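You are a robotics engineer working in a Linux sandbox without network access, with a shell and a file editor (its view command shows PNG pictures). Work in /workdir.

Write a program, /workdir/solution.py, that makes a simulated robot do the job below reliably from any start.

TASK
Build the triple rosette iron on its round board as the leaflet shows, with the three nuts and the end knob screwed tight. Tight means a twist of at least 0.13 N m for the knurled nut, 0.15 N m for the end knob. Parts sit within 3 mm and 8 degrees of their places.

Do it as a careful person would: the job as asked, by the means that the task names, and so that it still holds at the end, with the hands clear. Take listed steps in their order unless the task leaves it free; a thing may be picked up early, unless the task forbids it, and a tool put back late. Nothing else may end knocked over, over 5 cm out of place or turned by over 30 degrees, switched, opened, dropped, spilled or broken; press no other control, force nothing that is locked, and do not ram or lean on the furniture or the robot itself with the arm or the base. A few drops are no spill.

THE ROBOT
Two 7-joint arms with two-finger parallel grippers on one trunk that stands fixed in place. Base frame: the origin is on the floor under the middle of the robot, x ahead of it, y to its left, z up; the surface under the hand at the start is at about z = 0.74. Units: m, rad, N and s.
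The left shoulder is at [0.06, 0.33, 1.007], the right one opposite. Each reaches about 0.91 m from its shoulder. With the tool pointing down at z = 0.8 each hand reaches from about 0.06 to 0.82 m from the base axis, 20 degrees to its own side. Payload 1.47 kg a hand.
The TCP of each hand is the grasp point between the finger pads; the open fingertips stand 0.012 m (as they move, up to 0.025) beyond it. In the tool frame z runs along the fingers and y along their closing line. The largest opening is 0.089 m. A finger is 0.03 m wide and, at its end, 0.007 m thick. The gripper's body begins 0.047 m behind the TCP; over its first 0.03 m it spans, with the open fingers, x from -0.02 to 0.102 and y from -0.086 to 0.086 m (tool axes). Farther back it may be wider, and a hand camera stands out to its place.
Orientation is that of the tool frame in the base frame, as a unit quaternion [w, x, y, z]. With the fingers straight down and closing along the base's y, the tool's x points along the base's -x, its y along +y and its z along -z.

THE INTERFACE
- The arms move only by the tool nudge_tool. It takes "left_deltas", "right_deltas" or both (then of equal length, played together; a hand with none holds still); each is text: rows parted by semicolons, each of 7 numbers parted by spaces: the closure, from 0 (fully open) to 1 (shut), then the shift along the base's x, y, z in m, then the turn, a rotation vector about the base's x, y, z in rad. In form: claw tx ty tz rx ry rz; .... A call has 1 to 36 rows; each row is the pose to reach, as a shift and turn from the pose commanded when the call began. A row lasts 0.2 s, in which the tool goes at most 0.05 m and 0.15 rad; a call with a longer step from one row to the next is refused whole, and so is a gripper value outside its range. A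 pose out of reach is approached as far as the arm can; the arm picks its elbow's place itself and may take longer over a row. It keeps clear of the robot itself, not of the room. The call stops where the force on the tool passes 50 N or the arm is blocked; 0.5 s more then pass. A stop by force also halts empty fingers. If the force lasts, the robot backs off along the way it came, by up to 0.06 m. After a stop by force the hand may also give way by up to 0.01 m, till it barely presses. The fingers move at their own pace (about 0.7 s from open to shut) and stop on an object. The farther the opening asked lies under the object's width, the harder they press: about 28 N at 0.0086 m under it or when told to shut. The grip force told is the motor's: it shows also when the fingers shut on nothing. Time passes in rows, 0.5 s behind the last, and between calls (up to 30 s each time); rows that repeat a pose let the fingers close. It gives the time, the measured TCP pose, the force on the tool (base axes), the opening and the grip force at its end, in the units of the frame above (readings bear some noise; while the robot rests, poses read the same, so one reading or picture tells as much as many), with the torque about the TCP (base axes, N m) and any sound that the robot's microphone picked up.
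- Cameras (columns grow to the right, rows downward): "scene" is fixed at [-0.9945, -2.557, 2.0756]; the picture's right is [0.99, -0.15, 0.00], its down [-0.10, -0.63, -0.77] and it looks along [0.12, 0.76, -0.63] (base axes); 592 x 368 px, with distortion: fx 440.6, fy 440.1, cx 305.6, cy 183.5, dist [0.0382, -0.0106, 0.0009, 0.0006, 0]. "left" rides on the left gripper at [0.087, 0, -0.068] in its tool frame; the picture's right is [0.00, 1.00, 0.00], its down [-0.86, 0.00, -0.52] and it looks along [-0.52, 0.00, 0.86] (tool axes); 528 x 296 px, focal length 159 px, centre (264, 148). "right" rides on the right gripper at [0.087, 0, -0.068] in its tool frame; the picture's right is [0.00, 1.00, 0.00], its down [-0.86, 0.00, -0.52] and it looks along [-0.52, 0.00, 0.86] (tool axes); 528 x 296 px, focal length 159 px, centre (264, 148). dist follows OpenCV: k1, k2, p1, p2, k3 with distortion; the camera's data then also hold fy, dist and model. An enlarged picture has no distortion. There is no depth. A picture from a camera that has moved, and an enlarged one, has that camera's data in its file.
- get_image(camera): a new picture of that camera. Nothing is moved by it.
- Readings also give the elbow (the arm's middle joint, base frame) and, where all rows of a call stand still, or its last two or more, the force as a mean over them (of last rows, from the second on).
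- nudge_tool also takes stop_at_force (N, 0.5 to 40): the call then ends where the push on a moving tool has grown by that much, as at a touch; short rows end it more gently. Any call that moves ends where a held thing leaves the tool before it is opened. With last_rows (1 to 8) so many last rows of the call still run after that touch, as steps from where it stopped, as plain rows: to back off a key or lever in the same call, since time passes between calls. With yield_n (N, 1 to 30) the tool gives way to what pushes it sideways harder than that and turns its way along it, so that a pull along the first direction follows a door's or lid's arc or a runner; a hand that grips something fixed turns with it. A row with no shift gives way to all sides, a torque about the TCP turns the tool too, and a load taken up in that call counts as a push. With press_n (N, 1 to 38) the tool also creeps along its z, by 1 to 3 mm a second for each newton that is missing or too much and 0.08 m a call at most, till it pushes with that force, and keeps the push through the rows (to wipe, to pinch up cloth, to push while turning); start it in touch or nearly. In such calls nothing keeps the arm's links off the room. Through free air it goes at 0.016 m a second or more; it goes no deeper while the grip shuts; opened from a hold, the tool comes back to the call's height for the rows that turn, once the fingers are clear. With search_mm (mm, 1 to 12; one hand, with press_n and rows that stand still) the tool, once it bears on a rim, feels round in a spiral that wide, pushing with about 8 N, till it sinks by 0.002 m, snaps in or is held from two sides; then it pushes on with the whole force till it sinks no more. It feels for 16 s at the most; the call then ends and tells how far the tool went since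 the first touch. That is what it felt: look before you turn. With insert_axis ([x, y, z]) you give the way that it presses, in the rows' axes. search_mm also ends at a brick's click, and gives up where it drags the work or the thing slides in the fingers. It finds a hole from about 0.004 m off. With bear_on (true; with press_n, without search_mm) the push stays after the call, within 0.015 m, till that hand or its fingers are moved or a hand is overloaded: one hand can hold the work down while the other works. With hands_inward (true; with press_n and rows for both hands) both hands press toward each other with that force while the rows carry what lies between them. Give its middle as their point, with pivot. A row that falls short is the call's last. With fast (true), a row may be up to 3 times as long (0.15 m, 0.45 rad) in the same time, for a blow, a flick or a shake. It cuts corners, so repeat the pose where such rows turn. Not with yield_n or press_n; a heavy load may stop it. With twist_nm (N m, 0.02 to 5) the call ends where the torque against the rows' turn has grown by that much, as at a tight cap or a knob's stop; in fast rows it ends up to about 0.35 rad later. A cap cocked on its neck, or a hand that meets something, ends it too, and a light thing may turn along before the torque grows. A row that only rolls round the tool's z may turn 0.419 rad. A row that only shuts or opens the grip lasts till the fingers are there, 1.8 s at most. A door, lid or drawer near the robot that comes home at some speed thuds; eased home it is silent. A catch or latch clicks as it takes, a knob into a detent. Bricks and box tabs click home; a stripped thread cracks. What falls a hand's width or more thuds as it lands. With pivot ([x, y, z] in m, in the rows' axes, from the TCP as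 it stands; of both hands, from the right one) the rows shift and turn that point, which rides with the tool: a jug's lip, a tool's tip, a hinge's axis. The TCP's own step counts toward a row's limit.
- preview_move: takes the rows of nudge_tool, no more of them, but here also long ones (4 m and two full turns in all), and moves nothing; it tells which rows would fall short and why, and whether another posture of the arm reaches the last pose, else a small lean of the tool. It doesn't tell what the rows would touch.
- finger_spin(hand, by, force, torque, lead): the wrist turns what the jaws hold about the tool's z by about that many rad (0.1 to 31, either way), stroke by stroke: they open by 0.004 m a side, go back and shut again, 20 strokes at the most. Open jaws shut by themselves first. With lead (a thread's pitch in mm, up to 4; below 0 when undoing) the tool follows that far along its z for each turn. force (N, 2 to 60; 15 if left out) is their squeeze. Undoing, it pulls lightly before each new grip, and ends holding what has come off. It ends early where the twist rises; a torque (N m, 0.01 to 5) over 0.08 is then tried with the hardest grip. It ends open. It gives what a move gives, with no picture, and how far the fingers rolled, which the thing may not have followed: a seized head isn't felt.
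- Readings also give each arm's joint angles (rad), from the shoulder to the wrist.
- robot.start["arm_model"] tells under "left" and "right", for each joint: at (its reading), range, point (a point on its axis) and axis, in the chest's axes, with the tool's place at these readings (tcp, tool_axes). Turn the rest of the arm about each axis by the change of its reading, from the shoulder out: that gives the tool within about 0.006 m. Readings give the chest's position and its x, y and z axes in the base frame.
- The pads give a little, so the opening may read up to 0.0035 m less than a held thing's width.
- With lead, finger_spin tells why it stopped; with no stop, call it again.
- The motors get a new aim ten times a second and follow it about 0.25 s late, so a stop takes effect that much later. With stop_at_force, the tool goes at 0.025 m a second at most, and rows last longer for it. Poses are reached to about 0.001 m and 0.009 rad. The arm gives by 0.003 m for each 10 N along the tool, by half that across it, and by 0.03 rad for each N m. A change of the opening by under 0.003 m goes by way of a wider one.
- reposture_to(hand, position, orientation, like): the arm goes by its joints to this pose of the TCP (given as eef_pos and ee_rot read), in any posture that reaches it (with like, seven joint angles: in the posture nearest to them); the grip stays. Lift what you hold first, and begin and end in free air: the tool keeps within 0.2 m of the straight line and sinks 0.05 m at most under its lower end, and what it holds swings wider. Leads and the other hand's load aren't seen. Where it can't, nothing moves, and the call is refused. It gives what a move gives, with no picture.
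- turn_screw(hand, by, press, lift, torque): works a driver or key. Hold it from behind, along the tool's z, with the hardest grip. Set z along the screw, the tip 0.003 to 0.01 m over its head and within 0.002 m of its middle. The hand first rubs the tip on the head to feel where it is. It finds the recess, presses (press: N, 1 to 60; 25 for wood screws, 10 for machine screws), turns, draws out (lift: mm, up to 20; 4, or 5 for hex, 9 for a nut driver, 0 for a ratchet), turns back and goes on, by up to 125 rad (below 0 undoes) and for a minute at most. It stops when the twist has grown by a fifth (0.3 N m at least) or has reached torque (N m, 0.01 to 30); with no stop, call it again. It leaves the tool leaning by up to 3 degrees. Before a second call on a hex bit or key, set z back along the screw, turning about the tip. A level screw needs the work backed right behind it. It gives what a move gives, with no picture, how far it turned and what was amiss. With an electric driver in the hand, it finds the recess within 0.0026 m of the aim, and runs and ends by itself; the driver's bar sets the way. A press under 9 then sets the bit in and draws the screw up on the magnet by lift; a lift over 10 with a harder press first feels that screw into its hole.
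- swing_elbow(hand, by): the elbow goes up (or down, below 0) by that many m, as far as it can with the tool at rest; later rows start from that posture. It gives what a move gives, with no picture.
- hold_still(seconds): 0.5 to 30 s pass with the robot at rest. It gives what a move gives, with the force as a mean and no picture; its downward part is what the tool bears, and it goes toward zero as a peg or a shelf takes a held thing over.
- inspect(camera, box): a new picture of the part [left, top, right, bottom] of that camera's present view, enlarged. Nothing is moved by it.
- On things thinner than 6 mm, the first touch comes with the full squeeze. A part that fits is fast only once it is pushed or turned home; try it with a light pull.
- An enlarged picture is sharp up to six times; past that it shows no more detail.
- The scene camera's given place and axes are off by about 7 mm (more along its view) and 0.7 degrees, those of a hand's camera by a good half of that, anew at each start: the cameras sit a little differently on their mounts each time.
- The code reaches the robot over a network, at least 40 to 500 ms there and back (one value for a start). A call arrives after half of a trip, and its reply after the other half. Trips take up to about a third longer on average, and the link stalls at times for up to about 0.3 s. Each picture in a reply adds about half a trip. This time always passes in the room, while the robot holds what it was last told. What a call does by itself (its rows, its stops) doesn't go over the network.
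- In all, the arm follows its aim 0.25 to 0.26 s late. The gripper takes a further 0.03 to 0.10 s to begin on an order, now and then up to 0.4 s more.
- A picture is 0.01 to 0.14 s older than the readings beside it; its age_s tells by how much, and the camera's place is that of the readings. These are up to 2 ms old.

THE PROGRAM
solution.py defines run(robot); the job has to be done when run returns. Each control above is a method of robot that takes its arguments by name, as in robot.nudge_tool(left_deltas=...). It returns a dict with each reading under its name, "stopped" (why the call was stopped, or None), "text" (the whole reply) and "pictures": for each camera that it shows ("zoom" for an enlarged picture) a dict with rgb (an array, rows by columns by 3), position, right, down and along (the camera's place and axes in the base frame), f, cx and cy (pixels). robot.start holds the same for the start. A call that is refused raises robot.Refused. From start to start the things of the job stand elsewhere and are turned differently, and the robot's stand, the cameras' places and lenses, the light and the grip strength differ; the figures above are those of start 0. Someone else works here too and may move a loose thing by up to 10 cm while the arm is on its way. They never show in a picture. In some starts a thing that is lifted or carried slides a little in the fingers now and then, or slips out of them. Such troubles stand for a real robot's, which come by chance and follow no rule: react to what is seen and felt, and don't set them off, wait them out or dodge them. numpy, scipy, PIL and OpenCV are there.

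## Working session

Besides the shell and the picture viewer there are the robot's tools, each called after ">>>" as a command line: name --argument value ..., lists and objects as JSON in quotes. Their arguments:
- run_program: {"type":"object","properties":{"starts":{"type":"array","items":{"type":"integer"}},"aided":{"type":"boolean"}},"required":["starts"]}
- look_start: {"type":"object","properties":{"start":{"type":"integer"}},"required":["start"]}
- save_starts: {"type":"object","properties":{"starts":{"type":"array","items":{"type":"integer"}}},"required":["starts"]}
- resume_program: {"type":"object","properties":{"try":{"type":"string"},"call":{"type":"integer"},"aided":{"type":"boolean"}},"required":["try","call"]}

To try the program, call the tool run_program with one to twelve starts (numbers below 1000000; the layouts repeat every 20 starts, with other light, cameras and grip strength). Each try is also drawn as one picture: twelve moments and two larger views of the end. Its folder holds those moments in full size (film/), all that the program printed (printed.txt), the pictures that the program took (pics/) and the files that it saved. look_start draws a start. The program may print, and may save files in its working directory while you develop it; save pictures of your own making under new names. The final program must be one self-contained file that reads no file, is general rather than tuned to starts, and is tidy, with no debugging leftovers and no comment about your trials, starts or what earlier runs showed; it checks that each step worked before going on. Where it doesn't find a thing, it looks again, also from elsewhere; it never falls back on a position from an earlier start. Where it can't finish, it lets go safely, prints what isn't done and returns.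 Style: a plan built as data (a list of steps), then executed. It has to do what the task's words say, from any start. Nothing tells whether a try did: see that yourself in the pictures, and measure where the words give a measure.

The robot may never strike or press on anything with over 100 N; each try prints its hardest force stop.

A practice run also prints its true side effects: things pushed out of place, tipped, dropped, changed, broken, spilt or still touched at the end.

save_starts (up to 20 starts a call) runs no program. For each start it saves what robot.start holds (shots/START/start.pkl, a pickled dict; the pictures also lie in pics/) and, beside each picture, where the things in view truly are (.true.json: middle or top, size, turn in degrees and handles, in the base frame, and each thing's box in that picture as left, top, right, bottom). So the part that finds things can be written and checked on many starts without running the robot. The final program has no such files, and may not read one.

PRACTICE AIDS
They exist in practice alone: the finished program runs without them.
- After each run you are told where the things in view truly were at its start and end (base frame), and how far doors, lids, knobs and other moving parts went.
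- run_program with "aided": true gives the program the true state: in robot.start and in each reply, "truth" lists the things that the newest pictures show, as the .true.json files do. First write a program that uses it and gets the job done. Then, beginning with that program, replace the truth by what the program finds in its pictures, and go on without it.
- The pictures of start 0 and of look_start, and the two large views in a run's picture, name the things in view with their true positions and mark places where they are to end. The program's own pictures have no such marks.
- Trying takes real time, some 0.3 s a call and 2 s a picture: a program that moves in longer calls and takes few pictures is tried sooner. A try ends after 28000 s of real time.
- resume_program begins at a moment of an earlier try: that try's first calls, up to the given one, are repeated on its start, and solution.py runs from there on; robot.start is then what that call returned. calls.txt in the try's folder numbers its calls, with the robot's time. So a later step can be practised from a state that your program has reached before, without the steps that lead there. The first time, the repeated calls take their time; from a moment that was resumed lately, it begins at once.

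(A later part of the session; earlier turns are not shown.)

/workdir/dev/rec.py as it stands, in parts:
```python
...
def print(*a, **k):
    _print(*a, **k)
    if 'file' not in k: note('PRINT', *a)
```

>>> run_program --starts '[312,313,314,315,316,317,318,319]' --aided true

```text
start 312: the program ran to its end; ended at 1497 s after 619 calls; force stops 0; side effects: none; picture: runs/033_start312/film.png
truly, at the start (base frame, m): rosette board middle [0.511, 0.069, 0.754], turned -89.0 degrees; heart batter mould middle [0.5, 0.236, 0.759], turned 53.0 degrees; flower batter mould middle [0.381, 0.301, 0.759], turned 14.0 degrees; clover batter mould middle [0.554, 0.349, 0.759], turned -54.0 degrees; three-armed stem middle [0.584, -0.166, 0.812], turned -61.0 degrees; heat guard middle [0.354, -0.206, 0.747], turned 55.0 degrees; wooden grip middle [0.478, -0.186, 0.78], turned 171.0 degrees; knurled nut middle [0.38, 0.192, 0.747], turned -175.0 degrees; knurled nut middle [0.314, 0.042, 0.747], turned 71.0 degrees; knurled nut middle [0.349, -0.143, 0.747], turned -75.0 degrees; end knob middle [0.422, -0.296, 0.75], turned -173.0 degrees; piston rod middle [0.455, -0.358, 0.798], turned 90.0 degrees; pump spring middle [0.535, -0.36, 0.762], turned 90.0 degrees; rosette iron leaflet middle [0.799, 0.179, 0.873], turned -94.0 degrees; pump body middle [0.545, -0.48, 0.806], turned -90.0 degrees; pump lid middle [0.435, -0.48, 0.751], turned -90.0 degrees
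truly, at the end (base frame, m): rosette board middle [0.557, 0.043, 0.754], turned -93.0 degrees; heart batter mould middle [0.609, 0.04, 0.78], turned -94.0 degrees; flower batter mould middle [0.534, 0.091, 0.78], turned -32.0 degrees; clover batter mould middle [0.529, -0.002, 0.78], turned -93.0 degrees; three-armed stem middle [0.571, 0.043, 0.857], turned -93.0 degrees; heat guard middle [0.56, 0.043, 0.834], turned 113.0 degrees; wooden grip middle [0.532, -0.043, 0.801], turned 175.0 degrees; knurled nut middle [0.612, 0.04, 0.802], turned -71.0 degrees; knurled nut middle [0.534, 0.091, 0.802], turned 102.0 degrees; knurled nut middle [0.529, -0.002, 0.802], turned 10.0 degrees; end knob middle [0.422, -0.296, 0.75], turned -173.0 degrees; guide bush middle [0.32, -0.54, 0.751], turned 90.0 degrees; pump lid middle [0.435, -0.48, 0.751], turned -90.0 degrees; thumb nut middle [0.43, 0.555, 0.75], turned 90.0 degrees; wheel spacer middle [0.375, 0.62, 0.745], turned 134.0 degrees; piston rod middle [0.455, -0.358, 0.798], turned 90.0 degrees

start 313: the program crashed; ended at 413 s after 218 calls; force stops 0; side effects: none; picture: runs/033_start313/film.png
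truly, at the start (base frame, m): rosette board middle [0.511, -0.066, 0.754], turned -74.0 degrees; heart batter mould middle [0.446, 0.151, 0.759], turned -82.0 degrees; flower batter mould middle [0.569, 0.121, 0.759], turned -36.0 degrees; clover batter mould middle [0.309, 0.08, 0.759], turned 138.0 degrees; three-armed stem middle [0.569, -0.286, 0.812], turned -70.0 degrees; heat guard middle [0.31, -0.015, 0.747], turned -154.0 degrees; wooden grip middle [0.426, -0.301, 0.78], turned -13.0 degrees; knurled nut middle [0.374, 0.22, 0.747], turned 59.0 degrees; knurled nut middle [0.349, -0.128, 0.747], turned 76.0 degrees; knurled nut middle [0.421, -0.392, 0.747], turned -67.0 degrees; end knob middle [0.369, -0.266, 0.75], turned -110.0 degrees; piston rod middle [0.455, -0.508, 0.798], turned 90.0 degrees; pump spring middle [0.535, -0.51, 0.762], turned 90.0 degrees; rosette iron leaflet middle [0.801, -0.015, 0.873], turned -94.0 degrees; end bush middle [0.5, 0.405, 0.745], turned 101.0 degrees; thumb nut middle [0.43, 0.405, 0.75], turned 90.0 degrees
truly, at the end (base frame, m): rosette board middle [0.511, -0.066, 0.754], turned -74.0 degrees; heart batter mould middle [0.559, -0.052, 0.78], turned -74.0 degrees; flower batter mould middle [0.473, -0.029, 0.78], turned -74.0 degrees; clover batter mould middle [0.498, -0.12, 0.78], turned 105.0 degrees; three-armed stem middle [0.532, -0.095, 0.85], turned -74.0 degrees; heat guard middle [0.31, -0.015, 0.747], turned -154.0 degrees; wooden grip middle [0.426, -0.301, 0.78], turned -13.0 degrees; knurled nut middle [0.374, 0.22, 0.747], turned 59.0 degrees; knurled nut middle [0.349, -0.128, 0.747], turned 76.0 degrees; knurled nut middle [0.421, -0.392, 0.747], turned -67.0 degrees; end knob middle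 [0.369, -0.266, 0.75], turned -110.0 degrees; rosette iron leaflet middle [0.801, -0.015, 0.873], turned -94.0 degrees; docker frame middle [0.5, 0.574, 0.842], turned -90.0 degrees; wheel spacer middle [0.375, 0.47, 0.745], turned 134.0 degrees; wheel spacer middle [0.375, 0.53, 0.745], turned 123.0 degrees; wheel spacer middle [0.375, 0.59, 0.745], turned 112.0 degrees
  return _methods._mean(a, axis=axis, dtype=dtype,
  ret = ret.dtype.type(ret / rcount)
Traceback (most recent call last):
  File "solution.py", line 1880, in run
    job.carry_out(step._replace(action=_set_on)); note('SET'); _dump(job, f'next{k + 3}', k + 3)
    ~~~~~~~~~~~~~^^^^^^^^^^^^^^^^^^^^^^^^^^^^^^^
  File "solution.py", line 1718, in carry_out
    self.restore()
    ~~~~~~~~~~~~^^
  File "solution.py", line 1547, in restore
    self.find_again(part)
    ~~~~~~~~~~~~~~~^^^^^^
  File "solution.py", line 1840, in _found
    _find(self, part)
    ~~~~~^^^^^^^^^^^^
  File "solution.py", line 1230, in find_again
    if not self.scene.identify(part, views, centre, 0.7):
           ~~~~~~~~~~~~~~~~~~~^^^^^^^^^^^^^^^^^^^^^^^^^^
  File "solution.py", line 740, in identify
    shape = kind if tilt < kind.askew else kind.tilted(tilt, spin)
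                                           ~~~~~~~~~~~^^^^^^^^^^^^
  File "solution.py", line 215, in tilted
    shape = replace(kind, rows=edges_at(kind.rows, rest), underside=edges_at(kind.underside, rest), crown=None,
                                                                    ~~~~~~~~^^^^^^^^^^^^^^^^^^^^^^
  File "solution.py", line 164, in edges_at
    return np.column_stack([apply(pose, rows[:, :3]), rows[:, 3:6] @ pose[:3, :3].T, rows[:, 6:]])
                                        ~~~~^^^^^^^
TypeError: 'NoneType' object is not subscriptable

start 314: the program crashed; ended at 352 s after 195 calls; force stops 0; side effects: none; picture: runs/033_start314/film.png
truly, at the start (base frame, m): rosette board middle [0.523, -0.025, 0.754], turned -74.0 degrees; heart batter mould middle [0.34, 0.196, 0.759], turned 127.0 degrees; flower batter mould middle [0.553, 0.172, 0.759], turned -172.0 degrees; clover batter mould middle [0.465, 0.197, 0.759], turned 37.0 degrees; three-armed stem middle [0.614, -0.263, 0.812], turned -59.0 degrees; heat guard middle [0.399, -0.195, 0.747], turned -100.0 degrees; wooden grip middle [0.488, -0.191, 0.78], turned -65.0 degrees; knurled nut middle [0.308, -0.024, 0.747], turned -162.0 degrees; knurled nut middle [0.348, 0.049, 0.747], turned -116.0 degrees; knurled nut middle [0.405, -0.295, 0.747], turned 77.0 degrees; end knob middle [0.327, -0.354, 0.75], turned -56.0 degrees; piston rod middle [0.455, -0.458, 0.798], turned 90.0 degrees; pump spring middle [0.535, -0.46, 0.762], turned 90.0 degrees; pump body middle [0.545, -0.58, 0.806], turned -90.0 degrees; pump lid middle [0.435, -0.58, 0.751], turned -90.0 degrees
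truly, at the end (base frame, m): rosette board middle [0.523, -0.025, 0.754], turned -74.0 degrees; heart batter mould middle [0.573, -0.011, 0.78], turned -74.0 degrees; flower batter mould middle [0.486, 0.013, 0.78], turned 166.0 degrees; clover batter mould middle [0.511, -0.076, 0.78], turned 15.0 degrees; three-armed stem middle [0.545, -0.039, 0.85], turned -70.0 degrees; heat guard middle [0.399, -0.195, 0.747], turned -100.0 degrees; wooden grip middle [0.488, -0.191, 0.78], turned -65.0 degrees; knurled nut middle [0.308, -0.024, 0.747], turned -162.0 degrees; knurled nut middle [0.348, 0.049, 0.747], turned -116.0 degrees; knurled nut middle [0.405, -0.295, 0.747], turned 77.0 degrees; end knob middle [0.327, -0.354, 0.75], turned -56.0 degrees; rosette iron leaflet middle [0.765, 0.086, 0.873], turned -92.0 degrees; docker frame middle [0.5, 0.624, 0.842], turned -90.0 degrees; wheel spacer middle [0.375, 0.52, 0.745], turned 134.0 degrees; wheel spacer middle [0.375, 0.58, 0.745], turned 123.0 degrees; thumb nut middle [0.43, 0.455, 0.75], turned 90.0 degrees
  return _methods._mean(a, axis=axis, dtype=dtype,
  ret = ret.dtype.type(ret / rcount)
Traceback (most recent call last):
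  File "solution.py", line 1880, in run
    job.carry_out(step._replace(action=_set_on)); note('SET'); _dump(job, f'next{k + 3}', k + 3)
    ~~~~~~~~~~~~~^^^^^^^^^^^^^^^^^^^^^^^^^^^^^^^
  File "solution.py", line 1718, in carry_out
    self.restore()
    ~~~~~~~~~~~~^^
  File "solution.py", line 1547, in restore
    self.find_again(part)
    ~~~~~~~~~~~~~~~^^^^^^
  File "solution.py", line 1840, in _found
    _find(self, part)
    ~~~~~^^^^^^^^^^^^
  File "solution.py", line 1230, in find_again
    if not self.scene.identify(part, views, centre, 0.7):
           ~~~~~~~~~~~~~~~~~~~^^^^^^^^^^^^^^^^^^^^^^^^^^
  File "solution.py", line 740, in identify
    shape = kind if tilt < kind.askew else kind.tilted(tilt, spin)
                                           ~~~~~~~~~~~^^^^^^^^^^^^
  File "solution.py", line 215, in tilted
    shape = replace(kind, rows=edges_at(kind.rows, rest), underside=edges_at(kind.underside, rest), crown=None,
                                                                    ~~~~~~~~^^^^^^^^^^^^^^^^^^^^^^
  File "solution.py", line 164, in edges_at
    return np.column_stack([apply(pose, rows[:, :3]), rows[:, 3:6] @ pose[:3, :3].T, rows[:, 6:]])
                                        ~~~~^^^^^^^
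TypeError: 'NoneType' object is not subscriptable

start 315: the program crashed; ended at 424 s after 201 calls; force stops 0; side effects: none; picture: runs/033_start315/film.png
truly, at the start (base frame, m): rosette board middle [0.466, -0.087, 0.754], turned -72.0 degrees; heart batter mould middle [0.269, -0.012, 0.759], turned -80.0 degrees; flower batter mould middle [0.343, 0.095, 0.759], turned 122.0 degrees; clover batter mould middle [0.506, 0.173, 0.759], turned -48.0 degrees; three-armed stem middle [0.485, -0.355, 0.812], turned -172.0 degrees; heat guard middle [0.389, -0.256, 0.747], turned -5.0 degrees; wooden grip middle [0.362, -0.411, 0.78], turned 86.0 degrees; knurled nut middle [0.416, 0.117, 0.747], turned -113.0 degrees; knurled nut middle [0.308, -0.153, 0.747], turned 95.0 degrees; knurled nut middle [0.263, -0.102, 0.747], turned 48.0 degrees; end knob middle [0.297, -0.399, 0.75], turned 59.0 degrees; piston rod middle [0.405, -0.508, 0.798], turned 90.0 degrees; pump spring middle [0.485, -0.51, 0.762], turned 90.0 degrees; pump body middle [0.495, -0.63, 0.806], turned -90.0 degrees; pump lid middle [0.385, -0.63, 0.751], turned -90.0 degrees; rosette iron leaflet middle [0.751, -0.066, 0.873], turned -94.0 degrees
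truly, at the end (base frame, m): rosette board middle [0.466, -0.087, 0.754], turned -72.0 degrees; heart batter mould middle [0.514, -0.071, 0.78], turned -72.0 degrees; flower batter mould middle [0.425, -0.051, 0.78], turned 107.0 degrees; clover batter mould middle [0.454, -0.141, 0.78], turned -73.0 degrees; three-armed stem middle [0.579, -0.209, 0.757], turned -94.0 degrees; heat guard middle [0.389, -0.256, 0.747], turned -5.0 degrees; wooden grip middle [0.362, -0.411, 0.78], turned 86.0 degrees; knurled nut middle [0.416, 0.117, 0.747], turned -113.0 degrees; knurled nut middle [0.308, -0.153, 0.747], turned 95.0 degrees; knurled nut middle [0.263, -0.102, 0.747], turned 48.0 degrees; end knob middle [0.297, -0.399, 0.75], turned 59.0 degrees; docker frame middle [0.45, 0.574, 0.842], turned -90.0 degrees; rosette iron leaflet middle [0.755, -0.065, 0.873], turned -93.0 degrees; thumb nut middle [0.38, 0.405, 0.75], turned 90.0 degrees; end bush middle [0.45, 0.405, 0.745], turned 101.0 degrees; end bush middle [0.52, 0.405, 0.745], turned 90.0 degrees
  return _methods._mean(a, axis=axis, dtype=dtype,
  ret = ret.dtype.type(ret / rcount)
Traceback (most recent call last):
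  File "solution.py", line 1880, in run
    job.carry_out(step._replace(action=_set_on)); note('SET'); _dump(job, f'next{k + 3}', k + 3)
    ~~~~~~~~~~~~~^^^^^^^^^^^^^^^^^^^^^^^^^^^^^^^
  File "solution.py", line 1718, in carry_out
    self.restore()
    ~~~~~~~~~~~~^^
  File "solution.py", line 1547, in restore
    self.find_again(part)
    ~~~~~~~~~~~~~~~^^^^^^
  File "solution.py", line 1840, in _found
    _find(self, part)
    ~~~~~^^^^^^^^^^^^
  File "solution.py", line 1230, in find_again
    if not self.scene.identify(part, views, centre, 0.7):
           ~~~~~~~~~~~~~~~~~~~^^^^^^^^^^^^^^^^^^^^^^^^^^
  File "solution.py", line 740, in identify
    shape = kind if tilt < kind.askew else kind.tilted(tilt, spin)
                                           ~~~~~~~~~~~^^^^^^^^^^^^
  File "solution.py", line 215, in tilted
    shape = replace(kind, rows=edges_at(kind.rows, rest), underside=edges_at(kind.underside, rest), crown=None,
                                                                    ~~~~~~~~^^^^^^^^^^^^^^^^^^^^^^
  File "solution.py", line 164, in edges_at
    return np.column_stack([apply(pose, rows[:, :3]), rows[:, 3:6] @ pose[:3, :3].T, rows[:, 6:]])
                                        ~~~~^^^^^^^
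TypeError: 'NoneType' object is not subscriptable

start 316: the program ran to its end; ended at 1242 s after 565 calls; force stops 0; side effects: ri nut0 on the floor; picture: runs/033_start316/film.png
truly, at the start (base frame, m): rosette board middle [0.494, -0.126, 0.754], turned -83.0 degrees; heart batter mould middle [0.385, 0.039, 0.759], turned -91.0 degrees; flower batter mould middle [0.642, 0.15, 0.759], turned 98.0 degrees; clover batter mould middle [0.559, 0.077, 0.759], turned -90.0 degrees; three-armed stem middle [0.558, -0.341, 0.812], turned -79.0 degrees; heat guard middle [0.309, -0.251, 0.747], turned -81.0 degrees; wooden grip middle [0.426, -0.282, 0.78], turned -58.0 degrees; knurled nut middle [0.317, -0.075, 0.747], turned 87.0 degrees; knurled nut middle [0.296, -0.142, 0.747], turned 62.0 degrees; knurled nut middle [0.304, -0.357, 0.747], turned 54.0 degrees; end knob middle [0.414, -0.347, 0.75], turned -100.0 degrees; piston rod middle [0.455, -0.558, 0.798], turned 90.0 degrees; pump spring middle [0.535, -0.56, 0.762], turned 90.0 degrees; pump body middle [0.545, -0.68, 0.806], turned -90.0 degrees; pump lid middle [0.435, -0.68, 0.751], turned -90.0 degrees; guide bush middle [0.32, -0.74, 0.751], turned 90.0 degrees
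truly, at the end (base frame, m): rosette board middle [0.494, -0.126, 0.754], turned -83.0 degrees; heart batter mould middle [0.545, -0.12, 0.78], turned -84.0 degrees; flower batter mould middle [0.462, -0.082, 0.78], turned 96.0 degrees; clover batter mould middle [0.472, -0.175, 0.78], turned -84.0 degrees; three-armed stem middle [0.506, -0.124, 0.857], turned -84.0 degrees; heat guard middle [0.494, -0.125, 0.834], turned 100.0 degrees; wooden grip middle [0.445, -0.238, 0.78], turned -50.0 degrees; knurled nut middle [0.601, -0.592, 0.011], turned 68.0 degrees; knurled nut middle [0.548, -0.12, 0.802], turned -3.0 degrees; knurled nut middle [0.511, -0.051, 0.768], turned 4.0 degrees; end knob middle [0.414, -0.347, 0.75], turned -100.0 degrees; docker frame middle [0.5, 0.524, 0.842], turned -90.0 degrees; wheel spacer middle [0.375, 0.48, 0.745], turned 123.0 degrees; wheel spacer middle [0.375, 0.42, 0.745], turned 134.0 degrees; wheel spacer middle [0.375, 0.54, 0.745], turned 112.0 degrees; piston rod middle [0.455, -0.558, 0.798], turned 90.0 degrees

start 317: the program ran to its end; ended at 980 s after 393 calls; force stops 0; side effects: none; picture: runs/033_start317/film.png
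truly, at the start (base frame, m): rosette board middle [0.545, -0.074, 0.754], turned -79.0 degrees; heart batter mould middle [0.548, 0.104, 0.759], turned -84.0 degrees; flower batter mould middle [0.492, 0.206, 0.759], turned -87.0 degrees; clover batter mould middle [0.645, 0.188, 0.759], turned 99.0 degrees; three-armed stem middle [0.637, -0.316, 0.812], turned -102.0 degrees; heat guard middle [0.461, -0.26, 0.747], turned -112.0 degrees; wooden grip middle [0.417, -0.335, 0.78], turned 64.0 degrees; knurled nut middle [0.372, 0.067, 0.747], turned 96.0 degrees; knurled nut middle [0.336, -0.081, 0.747], turned 34.0 degrees; knurled nut middle [0.33, -0.316, 0.747], turned 2.0 degrees; end knob middle [0.581, -0.446, 0.75], turned -34.0 degrees; piston rod middle [0.505, -0.508, 0.798], turned 90.0 degrees; pump spring middle [0.585, -0.51, 0.762], turned 90.0 degrees; pump lid middle [0.485, -0.63, 0.751], turned -90.0 degrees; pump body middle [0.595, -0.63, 0.806], turned -90.0 degrees; guide bush middle [0.37, -0.69, 0.751], turned 90.0 degrees
truly, at the end (base frame, m): rosette board middle [0.545, -0.074, 0.754], turned -79.0 degrees; heart batter mould middle [0.596, -0.063, 0.78], turned -79.0 degrees; flower batter mould middle [0.51, -0.032, 0.78], turned -80.0 degrees; clover batter mould middle [0.528, -0.124, 0.78], turned 101.0 degrees; three-armed stem middle [0.558, -0.07, 0.857], turned -79.0 degrees; heat guard middle [0.491, -0.188, 0.747], turned -110.0 degrees; wooden grip middle [0.417, -0.335, 0.78], turned 64.0 degrees; knurled nut middle [0.724, -0.198, 0.747], turned -29.0 degrees; knurled nut middle [0.599, -0.062, 0.802], turned 170.0 degrees; knurled nut middle [0.51, -0.032, 0.802], turned 8.0 degrees; end knob middle [0.581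, -0.446, 0.75], turned -34.0 degrees; docker frame middle [0.55, 0.574, 0.842], turned -90.0 degrees; wheel spacer middle [0.425, 0.47, 0.745], turned 134.0 degrees; wheel spacer middle [0.425, 0.53, 0.745], turned 123.0 degrees; wheel spacer middle [0.425, 0.59, 0.745], turned 112.0 degrees; piston rod middle [0.505, -0.508, 0.798], turned 90.0 degrees

start 318: the program ran to its end; ended at 2186 s after 718 calls; force stops 0; side effects: none; picture: runs/033_start318/film.png
truly, at the start (base frame, m): rosette board middle [0.614, -0.053, 0.754], turned 177.0 degrees; heart batter mould middle [0.712, 0.18, 0.759], turned -130.0 degrees; flower batter mould middle [0.617, 0.149, 0.759], turned -51.0 degrees; clover batter mould middle [0.446, 0.004, 0.759], turned -66.0 degrees; three-armed stem middle [0.643, -0.262, 0.812], turned -156.0 degrees; heat guard middle [0.515, -0.352, 0.747], turned -131.0 degrees; wooden grip middle [0.499, -0.274, 0.78], turned 72.0 degrees; knurled nut middle [0.392, 0.107, 0.747], turned 55.0 degrees; knurled nut middle [0.467, -0.067, 0.747], turned 93.0 degrees; knurled nut middle [0.526, -0.201, 0.747], turned -85.0 degrees; end knob middle [0.418, -0.208, 0.75], turned -151.0 degrees; piston rod middle [0.555, -0.508, 0.798], turned 90.0 degrees; pump spring middle [0.635, -0.51, 0.762], turned 90.0 degrees; rosette iron leaflet middle [0.848, -0.147, 0.873], turned -86.0 degrees; pump lid middle [0.535, -0.63, 0.751], turned -90.0 degrees
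truly, at the end (base frame, m): rosette board middle [0.614, -0.053, 0.754], turned 177.0 degrees; heart batter mould middle [0.611, -0.103, 0.78], turned 177.0 degrees; flower batter mould middle [0.663, -0.029, 0.78], turned 178.0 degrees; clover batter mould middle [0.57, -0.023, 0.78], turned 176.0 degrees; three-armed stem middle [0.614, -0.064, 0.857], turned 176.0 degrees; heat guard middle [0.589, -0.177, 0.747], turned -79.0 degrees; wooden grip middle [0.499, -0.274, 0.78], turned 72.0 degrees; knurled nut middle [0.57, -0.023, 0.802], turned -54.0 degrees; knurled nut middle [0.611, -0.107, 0.802], turned -175.0 degrees; knurled nut middle [0.526, -0.199, 0.747], turned -60.0 degrees; end knob middle [0.418, -0.208, 0.75], turned -151.0 degrees; wheel spacer middle [0.475, 0.47, 0.745], turned 134.0 degrees; wheel spacer middle [0.475, 0.53, 0.745], turned 123.0 degrees; docker frame middle [0.6, 0.574, 0.842], turned -90.0 degrees; wheel spacer middle [0.475, 0.59, 0.745], turned 112.0 degrees; piston rod middle [0.555, -0.508, 0.798], turned 90.0 degrees

start 319: the program ran to its end; ended at 937 s after 452 calls; force stops 0; side effects: none; picture: runs/033_start319/film.png
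truly, at the start (base frame, m): rosette board middle [0.612, -0.051, 0.754], turned 164.0 degrees; heart batter mould middle [0.382, 0.035, 0.759], turned 78.0 degrees; flower batter mould middle [0.604, 0.224, 0.759], turned -5.0 degrees; clover batter mould middle [0.727, 0.144, 0.759], turned -115.0 degrees; three-armed stem middle [0.473, -0.306, 0.812], turned -94.0 degrees; heat guard middle [0.409, -0.466, 0.747], turned 179.0 degrees; wooden grip middle [0.735, -0.319, 0.78], turned 96.0 degrees; knurled nut middle [0.474, 0.103, 0.747], turned 75.0 degrees; knurled nut middle [0.453, -0.112, 0.747], turned -166.0 degrees; knurled nut middle [0.434, -0.162, 0.747], turned -151.0 degrees; end knob middle [0.628, -0.377, 0.75], turned 92.0 degrees; piston rod middle [0.555, -0.508, 0.798], turned 90.0 degrees; pump spring middle [0.635, -0.51, 0.762], turned 90.0 degrees; pump lid middle [0.535, -0.63, 0.751], turned -90.0 degrees
truly, at the end (base frame, m): rosette board middle [0.612, -0.051, 0.754], turned 164.0 degrees; heart batter mould middle [0.599, -0.099, 0.78], turned 164.0 degrees; flower batter mould middle [0.667, -0.037, 0.78], turned -17.0 degrees; clover batter mould middle [0.577, -0.011, 0.78], turned -15.0 degrees; three-armed stem middle [0.626, -0.048, 0.857], turned -77.0 degrees; heat guard middle [0.558, -0.163, 0.747], turned -136.0 degrees; wooden grip middle [0.735, -0.319, 0.78], turned 96.0 degrees; knurled nut middle [0.598, -0.102, 0.797], turned 122.0 degrees; knurled nut middle [0.577, -0.011, 0.802], turned -97.0 degrees; knurled nut middle [0.667, -0.037, 0.802], turned 2.0 degrees; end knob middle [0.628, -0.377, 0.75], turned 92.0 degrees; wheel spacer middle [0.475, 0.47, 0.745], turned 134.0 degrees; wheel spacer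 middle [0.475, 0.53, 0.745], turned 123.0 degrees; docker frame middle [0.6, 0.574, 0.842], turned -90.0 degrees; wheel spacer middle [0.475, 0.59, 0.745], turned 112.0 degrees; piston rod middle [0.555, -0.508, 0.798], turned 90.0 degrees
```

```bash
cd /workdir/dev; cat > sum6.py <<'E'
import sys,re,glob
for f in sorted(glob.glob('/workdir/runs/%s*/log.txt'%sys.argv[1])):
    out=[]; last=''
    for l in open(f):
        if l[0]!='[': continue
        n,r=re.match(r'\[(\d+) \d+s\] (.*)',l).groups()
        w=r.split()
        if r.startswith('CASE'): s='\n %s %s:'%(n,r[5:11])
        elif r.startswith('DROP'): s='DROP'
        elif r.startswith('CHECK'): m=re.search(r' (\d+) \[(?:\((\d+))?.* r (\S+) z (\S+)',r); s='@%s/%s(r%.0f z%.0f)'%(*m.groups()[:2],1000*float(m[3]),1000*float(m[4]))
        elif r.startswith('locate'): m=re.search(r'(\d\.\d+) \S+ \[',r); s='q%.2f'%float(m[1]) if m else 'q?'
        elif r.startswith('grasp'): s='%s%s'%(w[-4][0],w[-2])
        elif r.startswith('tip '): s='T'+w[1]
        elif r.startswith('set aside'): s='M'
        elif r=='SET': s='OK'
        elif re.match('TROUBLE|GAVEUP|UNWIND|ABORT|NOT DR',r): s='{%s %s}'%(n,re.sub(r'TROUBLE .*?: ','',r)[:56]); s='{%s moved}'%n if 'not where' in s else s
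        else: continue
        if s!=last: out.append(s)
        last=s
    print('==',f.split('/')[-2],' '.join(out))
E
python sum6.py 033
```

```text
== 033_start312 {50 moved} 
 99 heart : l-0.0 DROP {115 moved} q0.90 q0.81 @0/0(r159 z0) l-0.0 OK 
 156 flower: l-0.0 OK 
 177 clover: l-0.0 DROP {192 moved} q0.99 q0.92 @0/0(r130 z0) l-0.0 OK 
 229 stem: r-0.0 DROP {246 moved} q0.98 q0.93 @17/17(r129 z12) r-0.0 OK 
 288 nut: r-0.0 DROP {304 moved} q0.98 q0.88 @8/8(r94 z20) r-0.0 OK 
 340 nut: l-0.0 DROP {356 moved} q0.56 q0.83 q0.91 @0/8(r85 z20) l-0.0 OK 
 397 nut: l-0.0 DROP {409 moved} q0.90 q0.93 @0/0(r79 z21) r-0.0 OK 
 449 heat g: r0.55 DROP {462 moved} q0.90 q0.89 @33/34(r110 z13) l0.55 OK 
 504 wooden: r-0.0 DROP {517 moved} q0.54 q0.68 q0.57 q0.63 {547 the right hand falls short} {549 UNWIND right [-3.061, -0.86, 1.628, 1.131, 1.073, 2.121,} q0.54 q0.68 q0.57 q0.68 q0.60 q0.79 q0.75 q0.65 q0.75 q0.70 q0.40 q0.68 q0.41 {618 GAVEUP the wooden grip is nowhere to be found}
== 033_start313 
 51 heart : l-0.0 DROP {65 moved} q0.90 q0.84 @0/0(r146 z0) r-0.0 {86 moved} q0.88 q0.83 @0/0(r239 z0) l-0.0 OK 
 121 flower: l-0.0 DROP {137 moved} q1.00 q0.95 @0/0(r67 z21) r-0.0 OK 
 175 clover: r-0.0 OK 
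 197 stem: r-0.0 DROP {209 moved}
== 033_start314 
 50 heart : l-0.0 OK 
 69 flower: l-0.0 DROP {82 moved} q0.85 q0.89 @37/37(r99 z16) l-0.0 OK 
 123 clover: l-0.0 DROP {139 moved} q1.00 q0.94 @0/0(r47 z21) r-0.0 OK 
 174 stem: r-0.0 DROP {186 moved}
== 033_start315 
 51 heart : l-0.0 DROP {66 moved} q0.83 q0.81 @28/27(r120 z10) r-0.0 OK 
 100 flower: l-0.0 DROP {114 moved} q0.99 q0.91 @0/0(r163 z0) r-0.0 OK 
 152 clover: l-0.0 OK 
 175 stem: r-0.0 DROP {192 moved}
== 033_start316 
 51 heart : l-0.0 {54 moved} q0.89 q0.82 @0/0(r156 z0) r-0.0 OK 
 92 flower: l-0.0 OK 
 118 clover: l-0.0 OK 
 140 stem: r-0.0 DROP {155 moved} q0.98 q0.93 @15/15(r138 z10) r-0.0 OK 
 188 nut: l-0.0 DROP {205 moved} q0.96 q0.88 @15/13(r91 z21) l-0.0 OK 
 240 nut: r-0.0 DROP {253 moved} q0.60 q0.63 q0.76 q0.64 q0.61 {314 GAVEUP the nut is nowhere to be found} 
 315 nut: l0.3 M r-0.0 DROP {349 moved} q0.65 q0.89 q0.77 q0.72 q0.60 q0.50 q0.26 q0.87 q0.69 q0.57 q1.00 {428 UNWIND right [-3.061, -0.628, 1.955, 1.218, 0.787, 1.932} q0.71 {437 GAVEUP the nut is nowhere to be found} 
 438 heat g: r-0.5 DROP {454 moved} q0.92 q0.89 @24/25(r69 z31) r-0.5 OK 
 490 wooden: r-0.0 DROP {503 moved} q0.71 q0.59 q0.51 q0.72 q0.47 q0.78 q0.63 q0.81 q0.28 q0.62 {564 GAVEUP the wooden grip is nowhere to be found}
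== 033_start317 
 51 heart : l-0.0 DROP {66 moved} q0.90 q0.83 @0/0(r178 z0) r-0.0 OK 
 101 flower: l-0.0 {105 moved} q0.99 q0.93 @0/0(r259 z0) l-0.0 DROP {135 moved} q1.00 q0.94 @0/0(r227 z0) r-0.0 OK 
 177 clover: l-0.0 OK 
 204 stem: r-0.0 DROP {217 moved} q0.99 q0.97 @0/0(r92 z22) r-0.0 OK 
 250 nut: l-0.0 DROP {267 moved} q0.87 q0.76 @0/0(r217 z0) r-0.0 OK 
 303 nut: l-0.0 DROP {320 moved} q0.83 q0.78 @0/0(r112 z0) r-0.0 OK 
 361 nut: {361 no hand can take the nut} {361 GAVEUP it went wrong too often} 
 362 heat g: l0.55 DROP {376 moved} q0.90 q0.77 @180/0(r128 z-11) {392 no hand can take the fallen heat guard} {392 GAVEUP it went wrong too often}
== 033_start318 
 50 heart : l-0.0 DROP {63 moved} q0.90 q0.80 @0/0(r85 z21) r-0.0 OK 
 99 flower: l-0.0 DROP {114 moved} q0.88 q0.86 @35/35(r102 z15) l-0.0 OK 
 154 clover: r-0.0 DROP {169 moved} q0.83 q0.86 @33/33(r106 z13) r-0.0 OK 
 210 stem: r-0.0 DROP {225 moved} q0.91 q0.93 @0/0(r29 z39) r-0.0 OK 
 263 nut: r-0.0 {277 moved} {278 the left hand was stopped on its way: stopped in row 1 (} q0.57 q0.93 q0.90 @0/0(r142 z0) r-0.0 OK 
 315 nut: l-0.0 DROP {332 moved} q0.71 q0.63 q0.77 q0.74 q0.73 q0.61 q0.75 q0.88 q0.93 @90/90(r257 z0) l-0.0 {400 moved} q0.74 q0.87 @90/90(r258 z0) l-0.0 M q0.71 q0.87 @90/90(r203 z0) l0.8 T-0.5 q0.94 @0/0(r201 z0) r-0.0 {483 UNWIND right [1.497, 1.714, -1.67, 2.077, 1.649, 1.73, -} {485 moved} q0.53 q0.79 q0.67 q0.62 q0.83 q0.75 q0.58 q0.77 q0.67 q0.74 q0.60 q0.62 q0.83 {559 the right hand falls short} {561 UNWIND right [3.067, -1.178, -1.599, 0.962, -1.386, 1.74} q0.75 q0.59 q0.57 q0.78 q0.65 q0.70 q0.57 q0.73 {606 UNWIND right [3.063, -1.131, -1.674, 1.002, -1.293, 1.71} q0.66 q0.69 q0.71 {612 UNWIND right [2.904, -1.265, -1.456, 1.052, -1.278, 1.68} q0.48 q0.55 q0.81 q0.67 q0.81 q0.69 q0.86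 q0.70 {662 GAVEUP the nut is nowhere to be found} 
 663 nut: l-0.0 OK 
 685 heat g: r0.55 DROP {702 moved} q0.88 q0.79 @180/0(r127 z-11) {717 no hand can take the fallen heat guard} {717 GAVEUP it went wrong too often}
== 033_start319 
 50 heart : l-0.0 DROP {62 moved} q0.90 q0.82 @0/0(r56 z21) r-0.0 OK 
 100 flower: r0.3 DROP {114 moved} q0.99 q0.93 @6/7(r55 z24) r-0.0 OK 
 152 clover: l-0.0 {162 UNWIND left [3.021, -1.185, -2.29, 0.96, -0.812, 1.288, } OK 
 174 stem: r-0.0 DROP {187 moved} q0.36 q0.95 q0.93 @15/14(r46 z36) r-0.0 OK 
 224 nut: r-0.0 {235 moved} q0.95 q0.89 @0/180(r219 z-6) r-0.0 OK 
 273 nut: r-0.0 DROP {289 moved} q0.93 q0.91 @0/0(r231 z0) r-0.0 OK 
 330 nut: l-0.0 DROP {347 moved} {349 UNWIND left [3.039, -0.796, -2.084, 1.285, -0.675, 1.433} q0.93 q0.92 @0/0(r68 z20) r-0.0 OK 
 391 heat g: r0.55 DROP {407 moved} q0.92 q0.52 q0.95 q0.73 @180/0(r126 z-11) {451 no hand can take the fallen heat guard} {451 GAVEUP it went wrong too often}
```

```bash
cd /workdir/runs; sed -n '/CASE wooden/,$p' 033_start312/log.txt | cut -c1-190; echo; awk '/CASE nut/{n++} n>=3' 033_start316/log.txt | grep -v "measure\|board\|held" | cut -c1-190
```

```text
[504 1162s] CASE wooden grip
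[504 1162s] grasp wooden grip right -2.8798 -0.0 0.0275
[508 1176s] measure 160 wooden grip 0.9663 [ 0.4778 -0.1855  0.7401] 0.0 0.6957
[510 1179s] measure 161 wooden grip 0.9502 [ 0.4778 -0.1854  0.7401] 0.0 0.0549
[513 1188s] grip 0.0272 23.1 [-2.2228 -1.5744  1.1418]
[514 1188s] measure 162 wooden grip 0.9874 [ 0.4779 -0.1862  0.7401] 0.0 0.7844
[515 1192s] DROP wooden grip [-0.0244 -0.0846  0.1549]
[517 1196s] LOST wooden grip [ 0.5387 -0.0198  0.9141] 0.0184 None
[517 1196s] TROUBLE slide the wooden grip down the rod: the wooden grip is not where it was
[526 1213s] locate 163 wooden grip 0.5361 0.3319 [ 0.5329 -0.048   0.7436] [ 0.5347 -0.0438  0.7721]
[526 1213s] locate 163 wooden grip 0.6844 0.1811 [0.6196 0.0396 0.7054] [0.6187 0.0242 0.7681]
[526 1213s] locate 163 wooden grip 0.5731 0.1797 [ 0.5268 -0.0284  0.7129] [ 0.5467 -0.0038  0.7761]
[526 1213s] locate 163 wooden grip 0.6275 0.3915 [0.6031 0.0492 0.7094] [0.6267 0.0602 0.7521]
[547 1275s] TROUBLE slide the wooden grip down the rod: the right hand falls short
[549 1279s] UNWIND right [-3.061, -0.86, 1.628, 1.131, 1.073, 2.121, -2.62]
[552 1287s] unwound [ 0.4803 -0.33    1.1003] [-0.009, -0.192, 0.009, 1.864, 0.0, 1.47, -0.003]
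[558 1300s] locate 178 wooden grip 0.5404 0.5502 [ 0.5114 -0.0081  0.7042] [ 0.5347 -0.0438  0.7721]
[558 1300s] locate 178 wooden grip 0.6796 0.1967 [0.6183 0.0407 0.7058] [0.6187 0.0242 0.7721]
[558 1300s] locate 178 wooden grip 0.5745 0.3257 [ 0.5282 -0.0116  0.7225] [ 0.5467 -0.0038  0.7801]
[558 1300s] locate 178 wooden grip 0.6794 0.1984 [0.6181 0.0408 0.7055] [0.6227 0.0602 0.7601]
[581 1358s] locate 181 wooden grip 0.5953 0.4701 [ 0.5336 -0.0369  0.6983] [ 0.534  -0.044   0.7601]
[581 1358s] locate 181 wooden grip 0.7947 0.3582 [0.6377 0.042  0.7155] [0.618  0.024  0.7721]
[581 1358s] locate 181 wooden grip 0.7476 0.4068 [0.6417 0.0614 0.7047] [0.626  0.06   0.7561]
[581 1358s] locate 181 wooden grip 0.6536 0.3198 [ 0.5313 -0.0131  0.7885] [0.526  0.016  0.8001]
[604 1415s] locate 195 wooden grip 0.7526 0 [ 0.5295 -0.0125  0.6735] [ 0.53   -0.016   0.7561]
[604 1415s] locate 195 wooden grip 0.6968 0 [0.5402 0.1037 0.7311] [0.534  0.108  0.7961]
[612 1446s] locate 209 wooden grip 0.3995 0.3881 [0.5257 0.1024 0.7063] [0.5402 0.1037 0.7711]
[612 1446s] locate 195 wooden grip 0.6818 0.3972 [0.6389 0.0313 0.7037] [0.622  0.028  0.7561]
[612 1446s] locate 195 wooden grip 0.6813 0.3812 [0.5171 0.0966 0.7368] [0.522  0.076  0.7841]
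[618 1486s] locate 212 wooden grip 0.4109 0.1957 [0.5123 0.0976 0.7135] [0.5312 0.1015 0.774 ]
[618 1486s] GAVEUP the wooden grip is nowhere to be found

[315 630s] CASE nut
[315 630s] grasp nut left 1.8326 0.3 0.0225
[327 653s] grip 0.0229 21.6 [1.648  0.0732 0.7139]
[328 653s] set aside nut [0.6    0.03   0.7402]
[331 667s] stopped stopped in row 9 (left hand): the force on the tool changed by as much as was asked; the commanded pose now lies on the row's line, as far along as th
[332 669s] grasp nut right -2.6572 -0.0 0.0225
[345 696s] grip 0.0229 23.0 [-0.2551 -0.7927 -0.3581]
[347 699s] DROP nut [0.0324 0.0282 0.211 ]
[349 702s] LOST nut [ 0.4977 -0.1347  0.9512] 0.014 None
[349 702s] TROUBLE screw a nut tight on the clover mould's stud: the nut is not where it was
[358 718s] locate 123 nut 0.6478 1.5708 [ 0.4284 -0.2795  0.7402] [ 0.4297 -0.2747  0.7522]
[358 718s] locate 123 nut 0.888 0 [ 0.5112 -0.0505  0.7536] [ 0.5137 -0.0547  0.7602]
[364 740s] locate 126 nut 0.7686 0 [ 0.5107 -0.0515  0.7554] [ 0.5112 -0.0505  0.7602]
[364 740s] locate 123 nut 0.7247 1.3864 [ 0.4889 -0.1604  0.7574] [ 0.4937 -0.1547  0.7722]
[370 765s] locate 129 nut 0.5956 1.9258 [ 0.4903 -0.1702  0.7543] [ 0.4918 -0.1616  0.7687]
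[370 765s] locate 123 nut 0.4967 1.5708 [ 0.451  -0.2627  0.7969] [ 0.4577 -0.2547  0.8202]
[376 788s] locate 132 nut 0.2649 1.8417 [ 0.4381 -0.2663  0.7805] [ 0.448  -0.2617  0.8082]
[399 826s] locate 135 nut 0.8729 0 [ 0.5099 -0.052   0.7523] [ 0.514  -0.052   0.7522]
[405 848s] locate 149 nut 0.6885 0.276 [ 0.5108 -0.0554  0.7482] [ 0.5099 -0.052   0.7589]
[428 888s] locate 152 nut 0.5719 1.7886 [ 0.4267 -0.2816  0.7297] [ 0.43   -0.28    0.7482]
[428 888s] locate 152 nut 1.0 0 [ 0.5101 -0.053   0.729 ] [ 0.518  -0.052   0.7522]
[428 888s] UNWIND right [-3.061, -0.628, 1.955, 1.218, 0.787, 1.932, -2.505]
[431 914s] unwound [ 0.4797 -0.3297  1.0998] [-0.01, -0.192, 0.009, 1.866, 0.002, 1.47, -0.002]
[437 924s] locate 166 nut 0.7066 0.2544 [ 0.5111 -0.0553  0.7467] [ 0.5101 -0.053   0.7357]
[437 924s] GAVEUP the nut is nowhere to be found
[438 937s] CASE heat guard
[438 937s] grasp heat guard right -1.8326 -0.5 0.02
[450 962s] grip 0.0199 21.5 [-0.3518 -0.3493  0.0729]
[452 965s] DROP heat guard [-0.0637 -0.0352  0.1918]
[454 969s] LOST heat guard [ 0.46   -0.1489  0.9504] 0.0111 None
[454 969s] TROUBLE slide the heat guard down the rod: the heat guard is not where it was
[463 985s] locate 172 heat guard 0.9239 2.7075 [ 0.4329 -0.1591  0.7561] [ 0.432  -0.1609  0.7642]
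[469 1009s] locate 175 heat guard 0.8947 0.4124 [ 0.4343 -0.1597  0.771 ] [ 0.4339 -0.1596  0.7694]
[469 1009s] found again 175 heat guard 0.4124 [ 0.4343 -0.1597  0.771 ]
[469 1009s] CHECK heat guard 24 [(25, [0.432, -0.158, 0.777])] r 0.0686 z 0.0308
[469 1009s] grasp heat guard right -0.618 -0.5 0.02
[477 1042s] grip 0.0193 20.5 [ 0.3517 -0.9687 -0.8061]
[487 1064s] stopped stopped in row 29 (right hand): the force on the tool changed by as much as was asked; the commanded pose now lies on the row's line, as far along as 
[487 1064s] insert [0.7651 0.3408 0.136 ] [ 0.3 -0.2 -1. ]
[490 1067s] fitted 183 heat guard 0.8508 [ 1.2123 -0.1413  1.3358] 0.0
[490 1067s] SET
[490 1067s] CASE wooden grip
[490 1067s] grasp wooden grip right -2.8798 -0.0 0.0275
[499 1084s] grip 0.0265 21.3 [-1.068   0.6529 -0.3986]
[501 1085s] DROP wooden grip [-0.0594 -0.1032  0.0852]
[503 1089s] LOST wooden grip [ 0.4532 -0.218   0.8466] 0.019 None
[503 1089s] TROUBLE slide the wooden grip down the rod: the wooden grip is not where it was
[512 1105s] locate 187 wooden grip 0.7119 0.4189 [ 0.57   -0.1066  0.7153] [ 0.5572 -0.134   0.7762]
[512 1105s] locate 187 wooden grip 0.5907 0 [ 0.4442 -0.2367  0.7124] [ 0.4452 -0.238   0.7562]
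[512 1105s] locate 187 wooden grip 0.5057 1.9113 [ 0.4687 -0.1984  0.7631] [ 0.4892 -0.174   0.7802]
[512 1105s] locate 187 wooden grip 0.7191 0.4182 [ 0.5698 -0.1066  0.7153] [ 0.5532 -0.098   0.7762]
[535 1154s] locate 190 wooden grip 0.4731 0.4758 [ 0.4176 -0.2239  0.7096] [ 0.446  -0.24    0.7602]
[535 1154s] locate 190 wooden grip 0.78 0.2496 [ 0.5535 -0.1243  0.7194] [ 0.562  -0.136   0.7602]
[535 1154s] locate 190 wooden grip 0.775 0.2424 [ 0.5534 -0.1239  0.7228] [ 0.55   -0.1     0.7682]
[558 1202s] locate 204 wooden grip 0.627 0.1977 [ 0.5589 -0.1084  0.7341] [ 0.554  -0.104   0.7882]
[558 1202s] locate 204 wooden grip 0.8142 0 [ 0.4453 -0.238   0.7302] [ 0.446  -0.236   0.7522]
[564 1224s] locate 218 wooden grip 0.275 1.5708 [ 0.4659 -0.2551  0.752 ] [ 0.4453 -0.238   0.7702]
[564 1224s] locate 204 wooden grip 0.6188 0.2171 [ 0.5603 -0.1203  0.7054] [ 0.566  -0.136   0.7722]
[564 1224s] GAVEUP the wooden grip is nowhere to be found
```

```bash
cd /workdir/runs; awk '/CASE nut/{n++} n>=1' 033_start318/log.txt | grep -v "locate\|\] board\|held" | cut -c1-230 | head -60
```

```text
[263 638s] CASE nut
[263 638s] grasp nut right -2.618 -0.0 0.0225
[266 647s] measure 86 nut 0.9453 [ 0.4669 -0.0672  0.7401] -0.0 0.5349
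[268 649s] measure 87 nut 0.9609 [ 0.4668 -0.0671  0.7401] -0.0 0.18
[275 664s] grip 0.0228 17.3 [ 0.5242  0.8078 -0.2206]
[276 664s] measure 88 nut 0.9886 [ 0.4664 -0.0669  0.7401] -0.0 0.4586
[277 667s] LOST nut [ 0.483  -0.0718  0.8374] 0.0132 None
[277 667s] TROUBLE screw a nut tight on the heart mould's stud: the nut is not where it was
[293 712s] found again 92 nut 0.0 [ 0.4737 -0.0683  0.7401]
[293 712s] CHECK nut 0 [(0, [0.474, -0.068, 0.747])] r 0.1417 z 0.0
[293 712s] grasp nut right 3.1154 -0.0 0.0225
[296 728s] measure 95 nut 0.9297 [ 0.4736 -0.0684  0.7401] 1.021 0.1445
[298 730s] measure 96 nut 0.9219 [ 0.4732 -0.0684  0.7401] 1.021 0.3545
[305 745s] grip 0.0224 16.4 [ 0.3001 -0.0427  0.3794]
[306 745s] measure 97 nut 0.9504 [ 0.4733 -0.0684  0.7401] 1.021 0.0993
[313 762s] stopped stopped in row 4 (right hand): the force on the tool changed by as much as was asked; the commanded pose now lies on the row's line, as far along as t
[313 762s] insert [ 0.6293 -0.4387  7.0155] [-0.6 -0.5  0.5]
[315 766s] SET
[315 766s] CASE nut
[315 766s] grasp nut left 2.618 -0.0 0.0225
[319 780s] measure 100 nut 0.9453 [0.3923 0.1069 0.7401] 0.0 1.1173
[321 783s] measure 101 nut 0.9453 [0.3924 0.1071 0.7401] 0.0 0.2652
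[328 798s] grip 0.0228 16.6 [ 0.2595 -0.7069  0.8794]
[329 798s] measure 102 nut 0.9585 [0.3921 0.1068 0.7401] 0.0 0.4469
[330 804s] DROP nut [-0.0324  0.0364  0.1582]
[332 809s] LOST nut [ 0.6583 -0.0256  0.8749] 0.0131 None
[332 809s] TROUBLE screw a nut tight on the flower mould's stud: the nut is not where it was
[397 1026s] found again 132 nut 1.5708 [0.7316 0.1768 0.7401]
[397 1026s] CHECK nut 90 [(90, [0.729, 0.177, 0.751])] r 0.2574 z 0.0
[397 1026s] grasp nut left 2.9188 -0.0 0.0224
[400 1041s] measure 135 nut 0.2872 [0.7242 0.1889 0.7401] -0.5009 14.1947
[400 1041s] TROUBLE screw a nut tight on the flower mould's stud: the nut is not where it was
[415 1083s] found again 139 nut 1.5708 [0.7318 0.1769 0.7401]
[415 1083s] CHECK nut 90 [(90, [0.729, 0.177, 0.751])] r 0.2576 z 0.0
[415 1083s] grasp nut left -1.7889 -0.0 0.015
[418 1098s] measure 142 nut 0.9146 [0.7327 0.1809 0.7401] -0.2259 4.158
[420 1101s] measure 143 nut 0.9279 [0.7324 0.1802 0.7401] -0.2078 0.8384
[423 1109s] grip 0.0147 16.7 [ 1.8389 -0.8538 -1.3231]
[424 1109s] measure 144 nut 0.6342 [0.732  0.1768 0.7401] -0.1853 3.3946
[424 1109s] set aside nut [0.63   0.15   0.7401]
[426 1119s] stopped stopped in row 9 (left hand): the force on the tool changed by as much as was asked; the commanded pose now lies on the row's line, as far along as th
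[442 1164s] found again 148 nut 1.5708 [0.628  0.1502 0.7401]
[442 1164s] CHECK nut 90 [(90, [0.63, 0.151, 0.751])] r 0.203 z 0.0
[442 1164s] grasp nut left -2.7209 0.8 0.0224
[445 1179s] measure 151 nut 0.967 [0.6277 0.1497 0.7401] -2.7072 0.5759
[447 1182s] measure 152 nut 0.9995 [0.6274 0.1499 0.7401] -2.7054 0.3545
[450 1189s] grip 0.0226 18.1 [-1.7123 -0.0631  1.9345]
[451 1189s] measure 153 nut 0.9287 [0.6274 0.1505 0.7401] -2.7037 0.5887
[451 1189s] tip -0.5
[453 1196s] stopped stopped in row 5 (left hand): the force on the tool changed by as much as was asked; the commanded pose now lies on the row's line, as far along as th
[469 1245s] found again 157 nut 0.0 [0.6274 0.1482 0.7401]
[469 1245s] CHECK nut 0 [(0, [0.628, 0.148, 0.747])] r 0.2009 z 0.0
[469 1245s] grasp nut right -2.618 -0.0 0.0225
[473 1273s] measure 160 nut 0.8984 [ 0.5253 -0.2015  0.7401] 0.0 0.5745
[475 1276s] measure 161 nut 0.9375 [ 0.5256 -0.2015  0.7401] 0.0 0.3142
[482 1291s] grip 0.0226 17.1 [-0.8403  0.1352 -0.4206]
[483 1291s] measure 162 nut 0.9885 [ 0.5246 -0.2014  0.7401] -0.0 1.0704
[483 1291s] UNWIND right [1.497, 1.714, -1.67, 2.077, 1.649, 1.73, -1.096]
[485 1297s] TROUBLE screw a nut tight on the flower mould's stud: the nut is not where it was
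[559 1574s] TROUBLE screw a nut tight on the flower mould's stud: the right hand falls short
```

```bash
cd /workdir/dev; cat tx.py; python tx.py 033_start312 right $(seq 515 549) | cut -c1-200; sed -n '/^\[485/,/^\[559/p' ../runs/033_start318/log.txt | cut -c1-260; grep -A1 "^#278 " ../runs/033_start318/texts.txt | cut -c1-700
```

```text
import sys,re
t=open(sys.argv[1]+'/texts.txt').read(); side=sys.argv[2]
C={int(m.split()[0]):m for m in re.split(r'^#',t,flags=re.M)[1:]}
for a in sys.argv[3:]:
    lo,hi=(a.split('-')*2)[:2]
    for i in range(int(lo),int(hi)+1):
        m=C[i]
        if side+'_eef_pos' not in m or (side+'_deltas' not in m and 'reposture' not in m): continue
        g=lambda k:re.search(side+'_'+k+r': (\[.*?\])',m).group(1)
        extra=[l for l in m.split('\n')[1:] if 'reach' in l or 'blocked' in l or 'limit' in l]
        print(i,g('eef_pos'),g('joint angles'),g('elbow'),' '.join(extra)[:330])
[485 1297s] LOST nut [ 0.5203 -0.2181  0.8408] 0.0132 stopped in row 7 (right hand): the held thing left the tool; the commanded pose is now the measured one
[485 1297s] TROUBLE screw a nut tight on the flower mould's stud: the nut is not where it was
[494 1316s] locate 163 nut 0.5296 1.01 [ 0.5003 -0.2738  0.7341] [ 0.5043 -0.2741  0.7601]
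[494 1316s] locate 163 nut 0.7873 0.4618 [ 0.6235 -0.1168  0.769 ] [ 0.6243 -0.1181  0.7801]
[500 1348s] locate 166 nut 0.6713 1.9943 [ 0.6277 -0.1121  0.7547] [ 0.6227 -0.1157  0.7779]
[500 1348s] locate 163 nut 0.6187 2.0787 [ 0.6013 -0.1066  0.7319] [ 0.5963 -0.0981  0.7521]
[500 1348s] locate 163 nut 0.8308 1.5708 [ 0.638  -0.0331  0.7277] [ 0.6403 -0.0381  0.7521]
[523 1410s] locate 169 nut 0.7487 1.4355 [ 0.6386 -0.1264  0.7312] [ 0.634  -0.12    0.7561]
[529 1434s] locate 183 nut 0.5798 2.1088 [ 0.6245 -0.1124  0.7469] [ 0.6374 -0.1235  0.7425]
[529 1434s] locate 169 nut 0.7741 1.9246 [ 0.6699 -0.0421  0.7664] [ 0.67   -0.044   0.7841]
[535 1467s] locate 186 nut 0.6738 1.7178 [ 0.6779 -0.0323  0.7567] [ 0.6725 -0.0436  0.7796]
[535 1467s] locate 169 nut 0.7443 1.5708 [ 0.6726 -0.0192  0.7165] [ 0.666  -0.004   0.7481]
[535 1467s] locate 169 nut 0.5999 1.3894 [ 0.6222 -0.0509  0.744 ] [ 0.622  -0.04    0.7561]
[558 1540s] locate 189 nut 0.618 1.5708 [ 0.5056 -0.2724  0.7186] [ 0.502  -0.276   0.7481]
[558 1540s] locate 189 nut 0.8309 1.5708 [ 0.6891 -0.0288  0.7401] [ 0.694  -0.032   0.7521]
[559 1574s] TROUBLE screw a nut tight on the flower mould's stud: the right hand falls short
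#278 nudge_tool {'left_deltas': '..00000 0.00000; 0.79753 0.00000 0.00000 0.00000 0.00000 0.00000 0.00000'} 
 t: 668.2Traceback (most recent call last):
  File "/workdir/dev/tx.py", line 2, in <module>
    t=open(sys.argv[1]+'/texts.txt').read(); side=sys.argv[2]
      ~~~~^^^^^^^^^^^^^^^^^^^^^^^^^^
FileNotFoundError: [Errno 2] No such file or directory: '033_start312/texts.txt'
```

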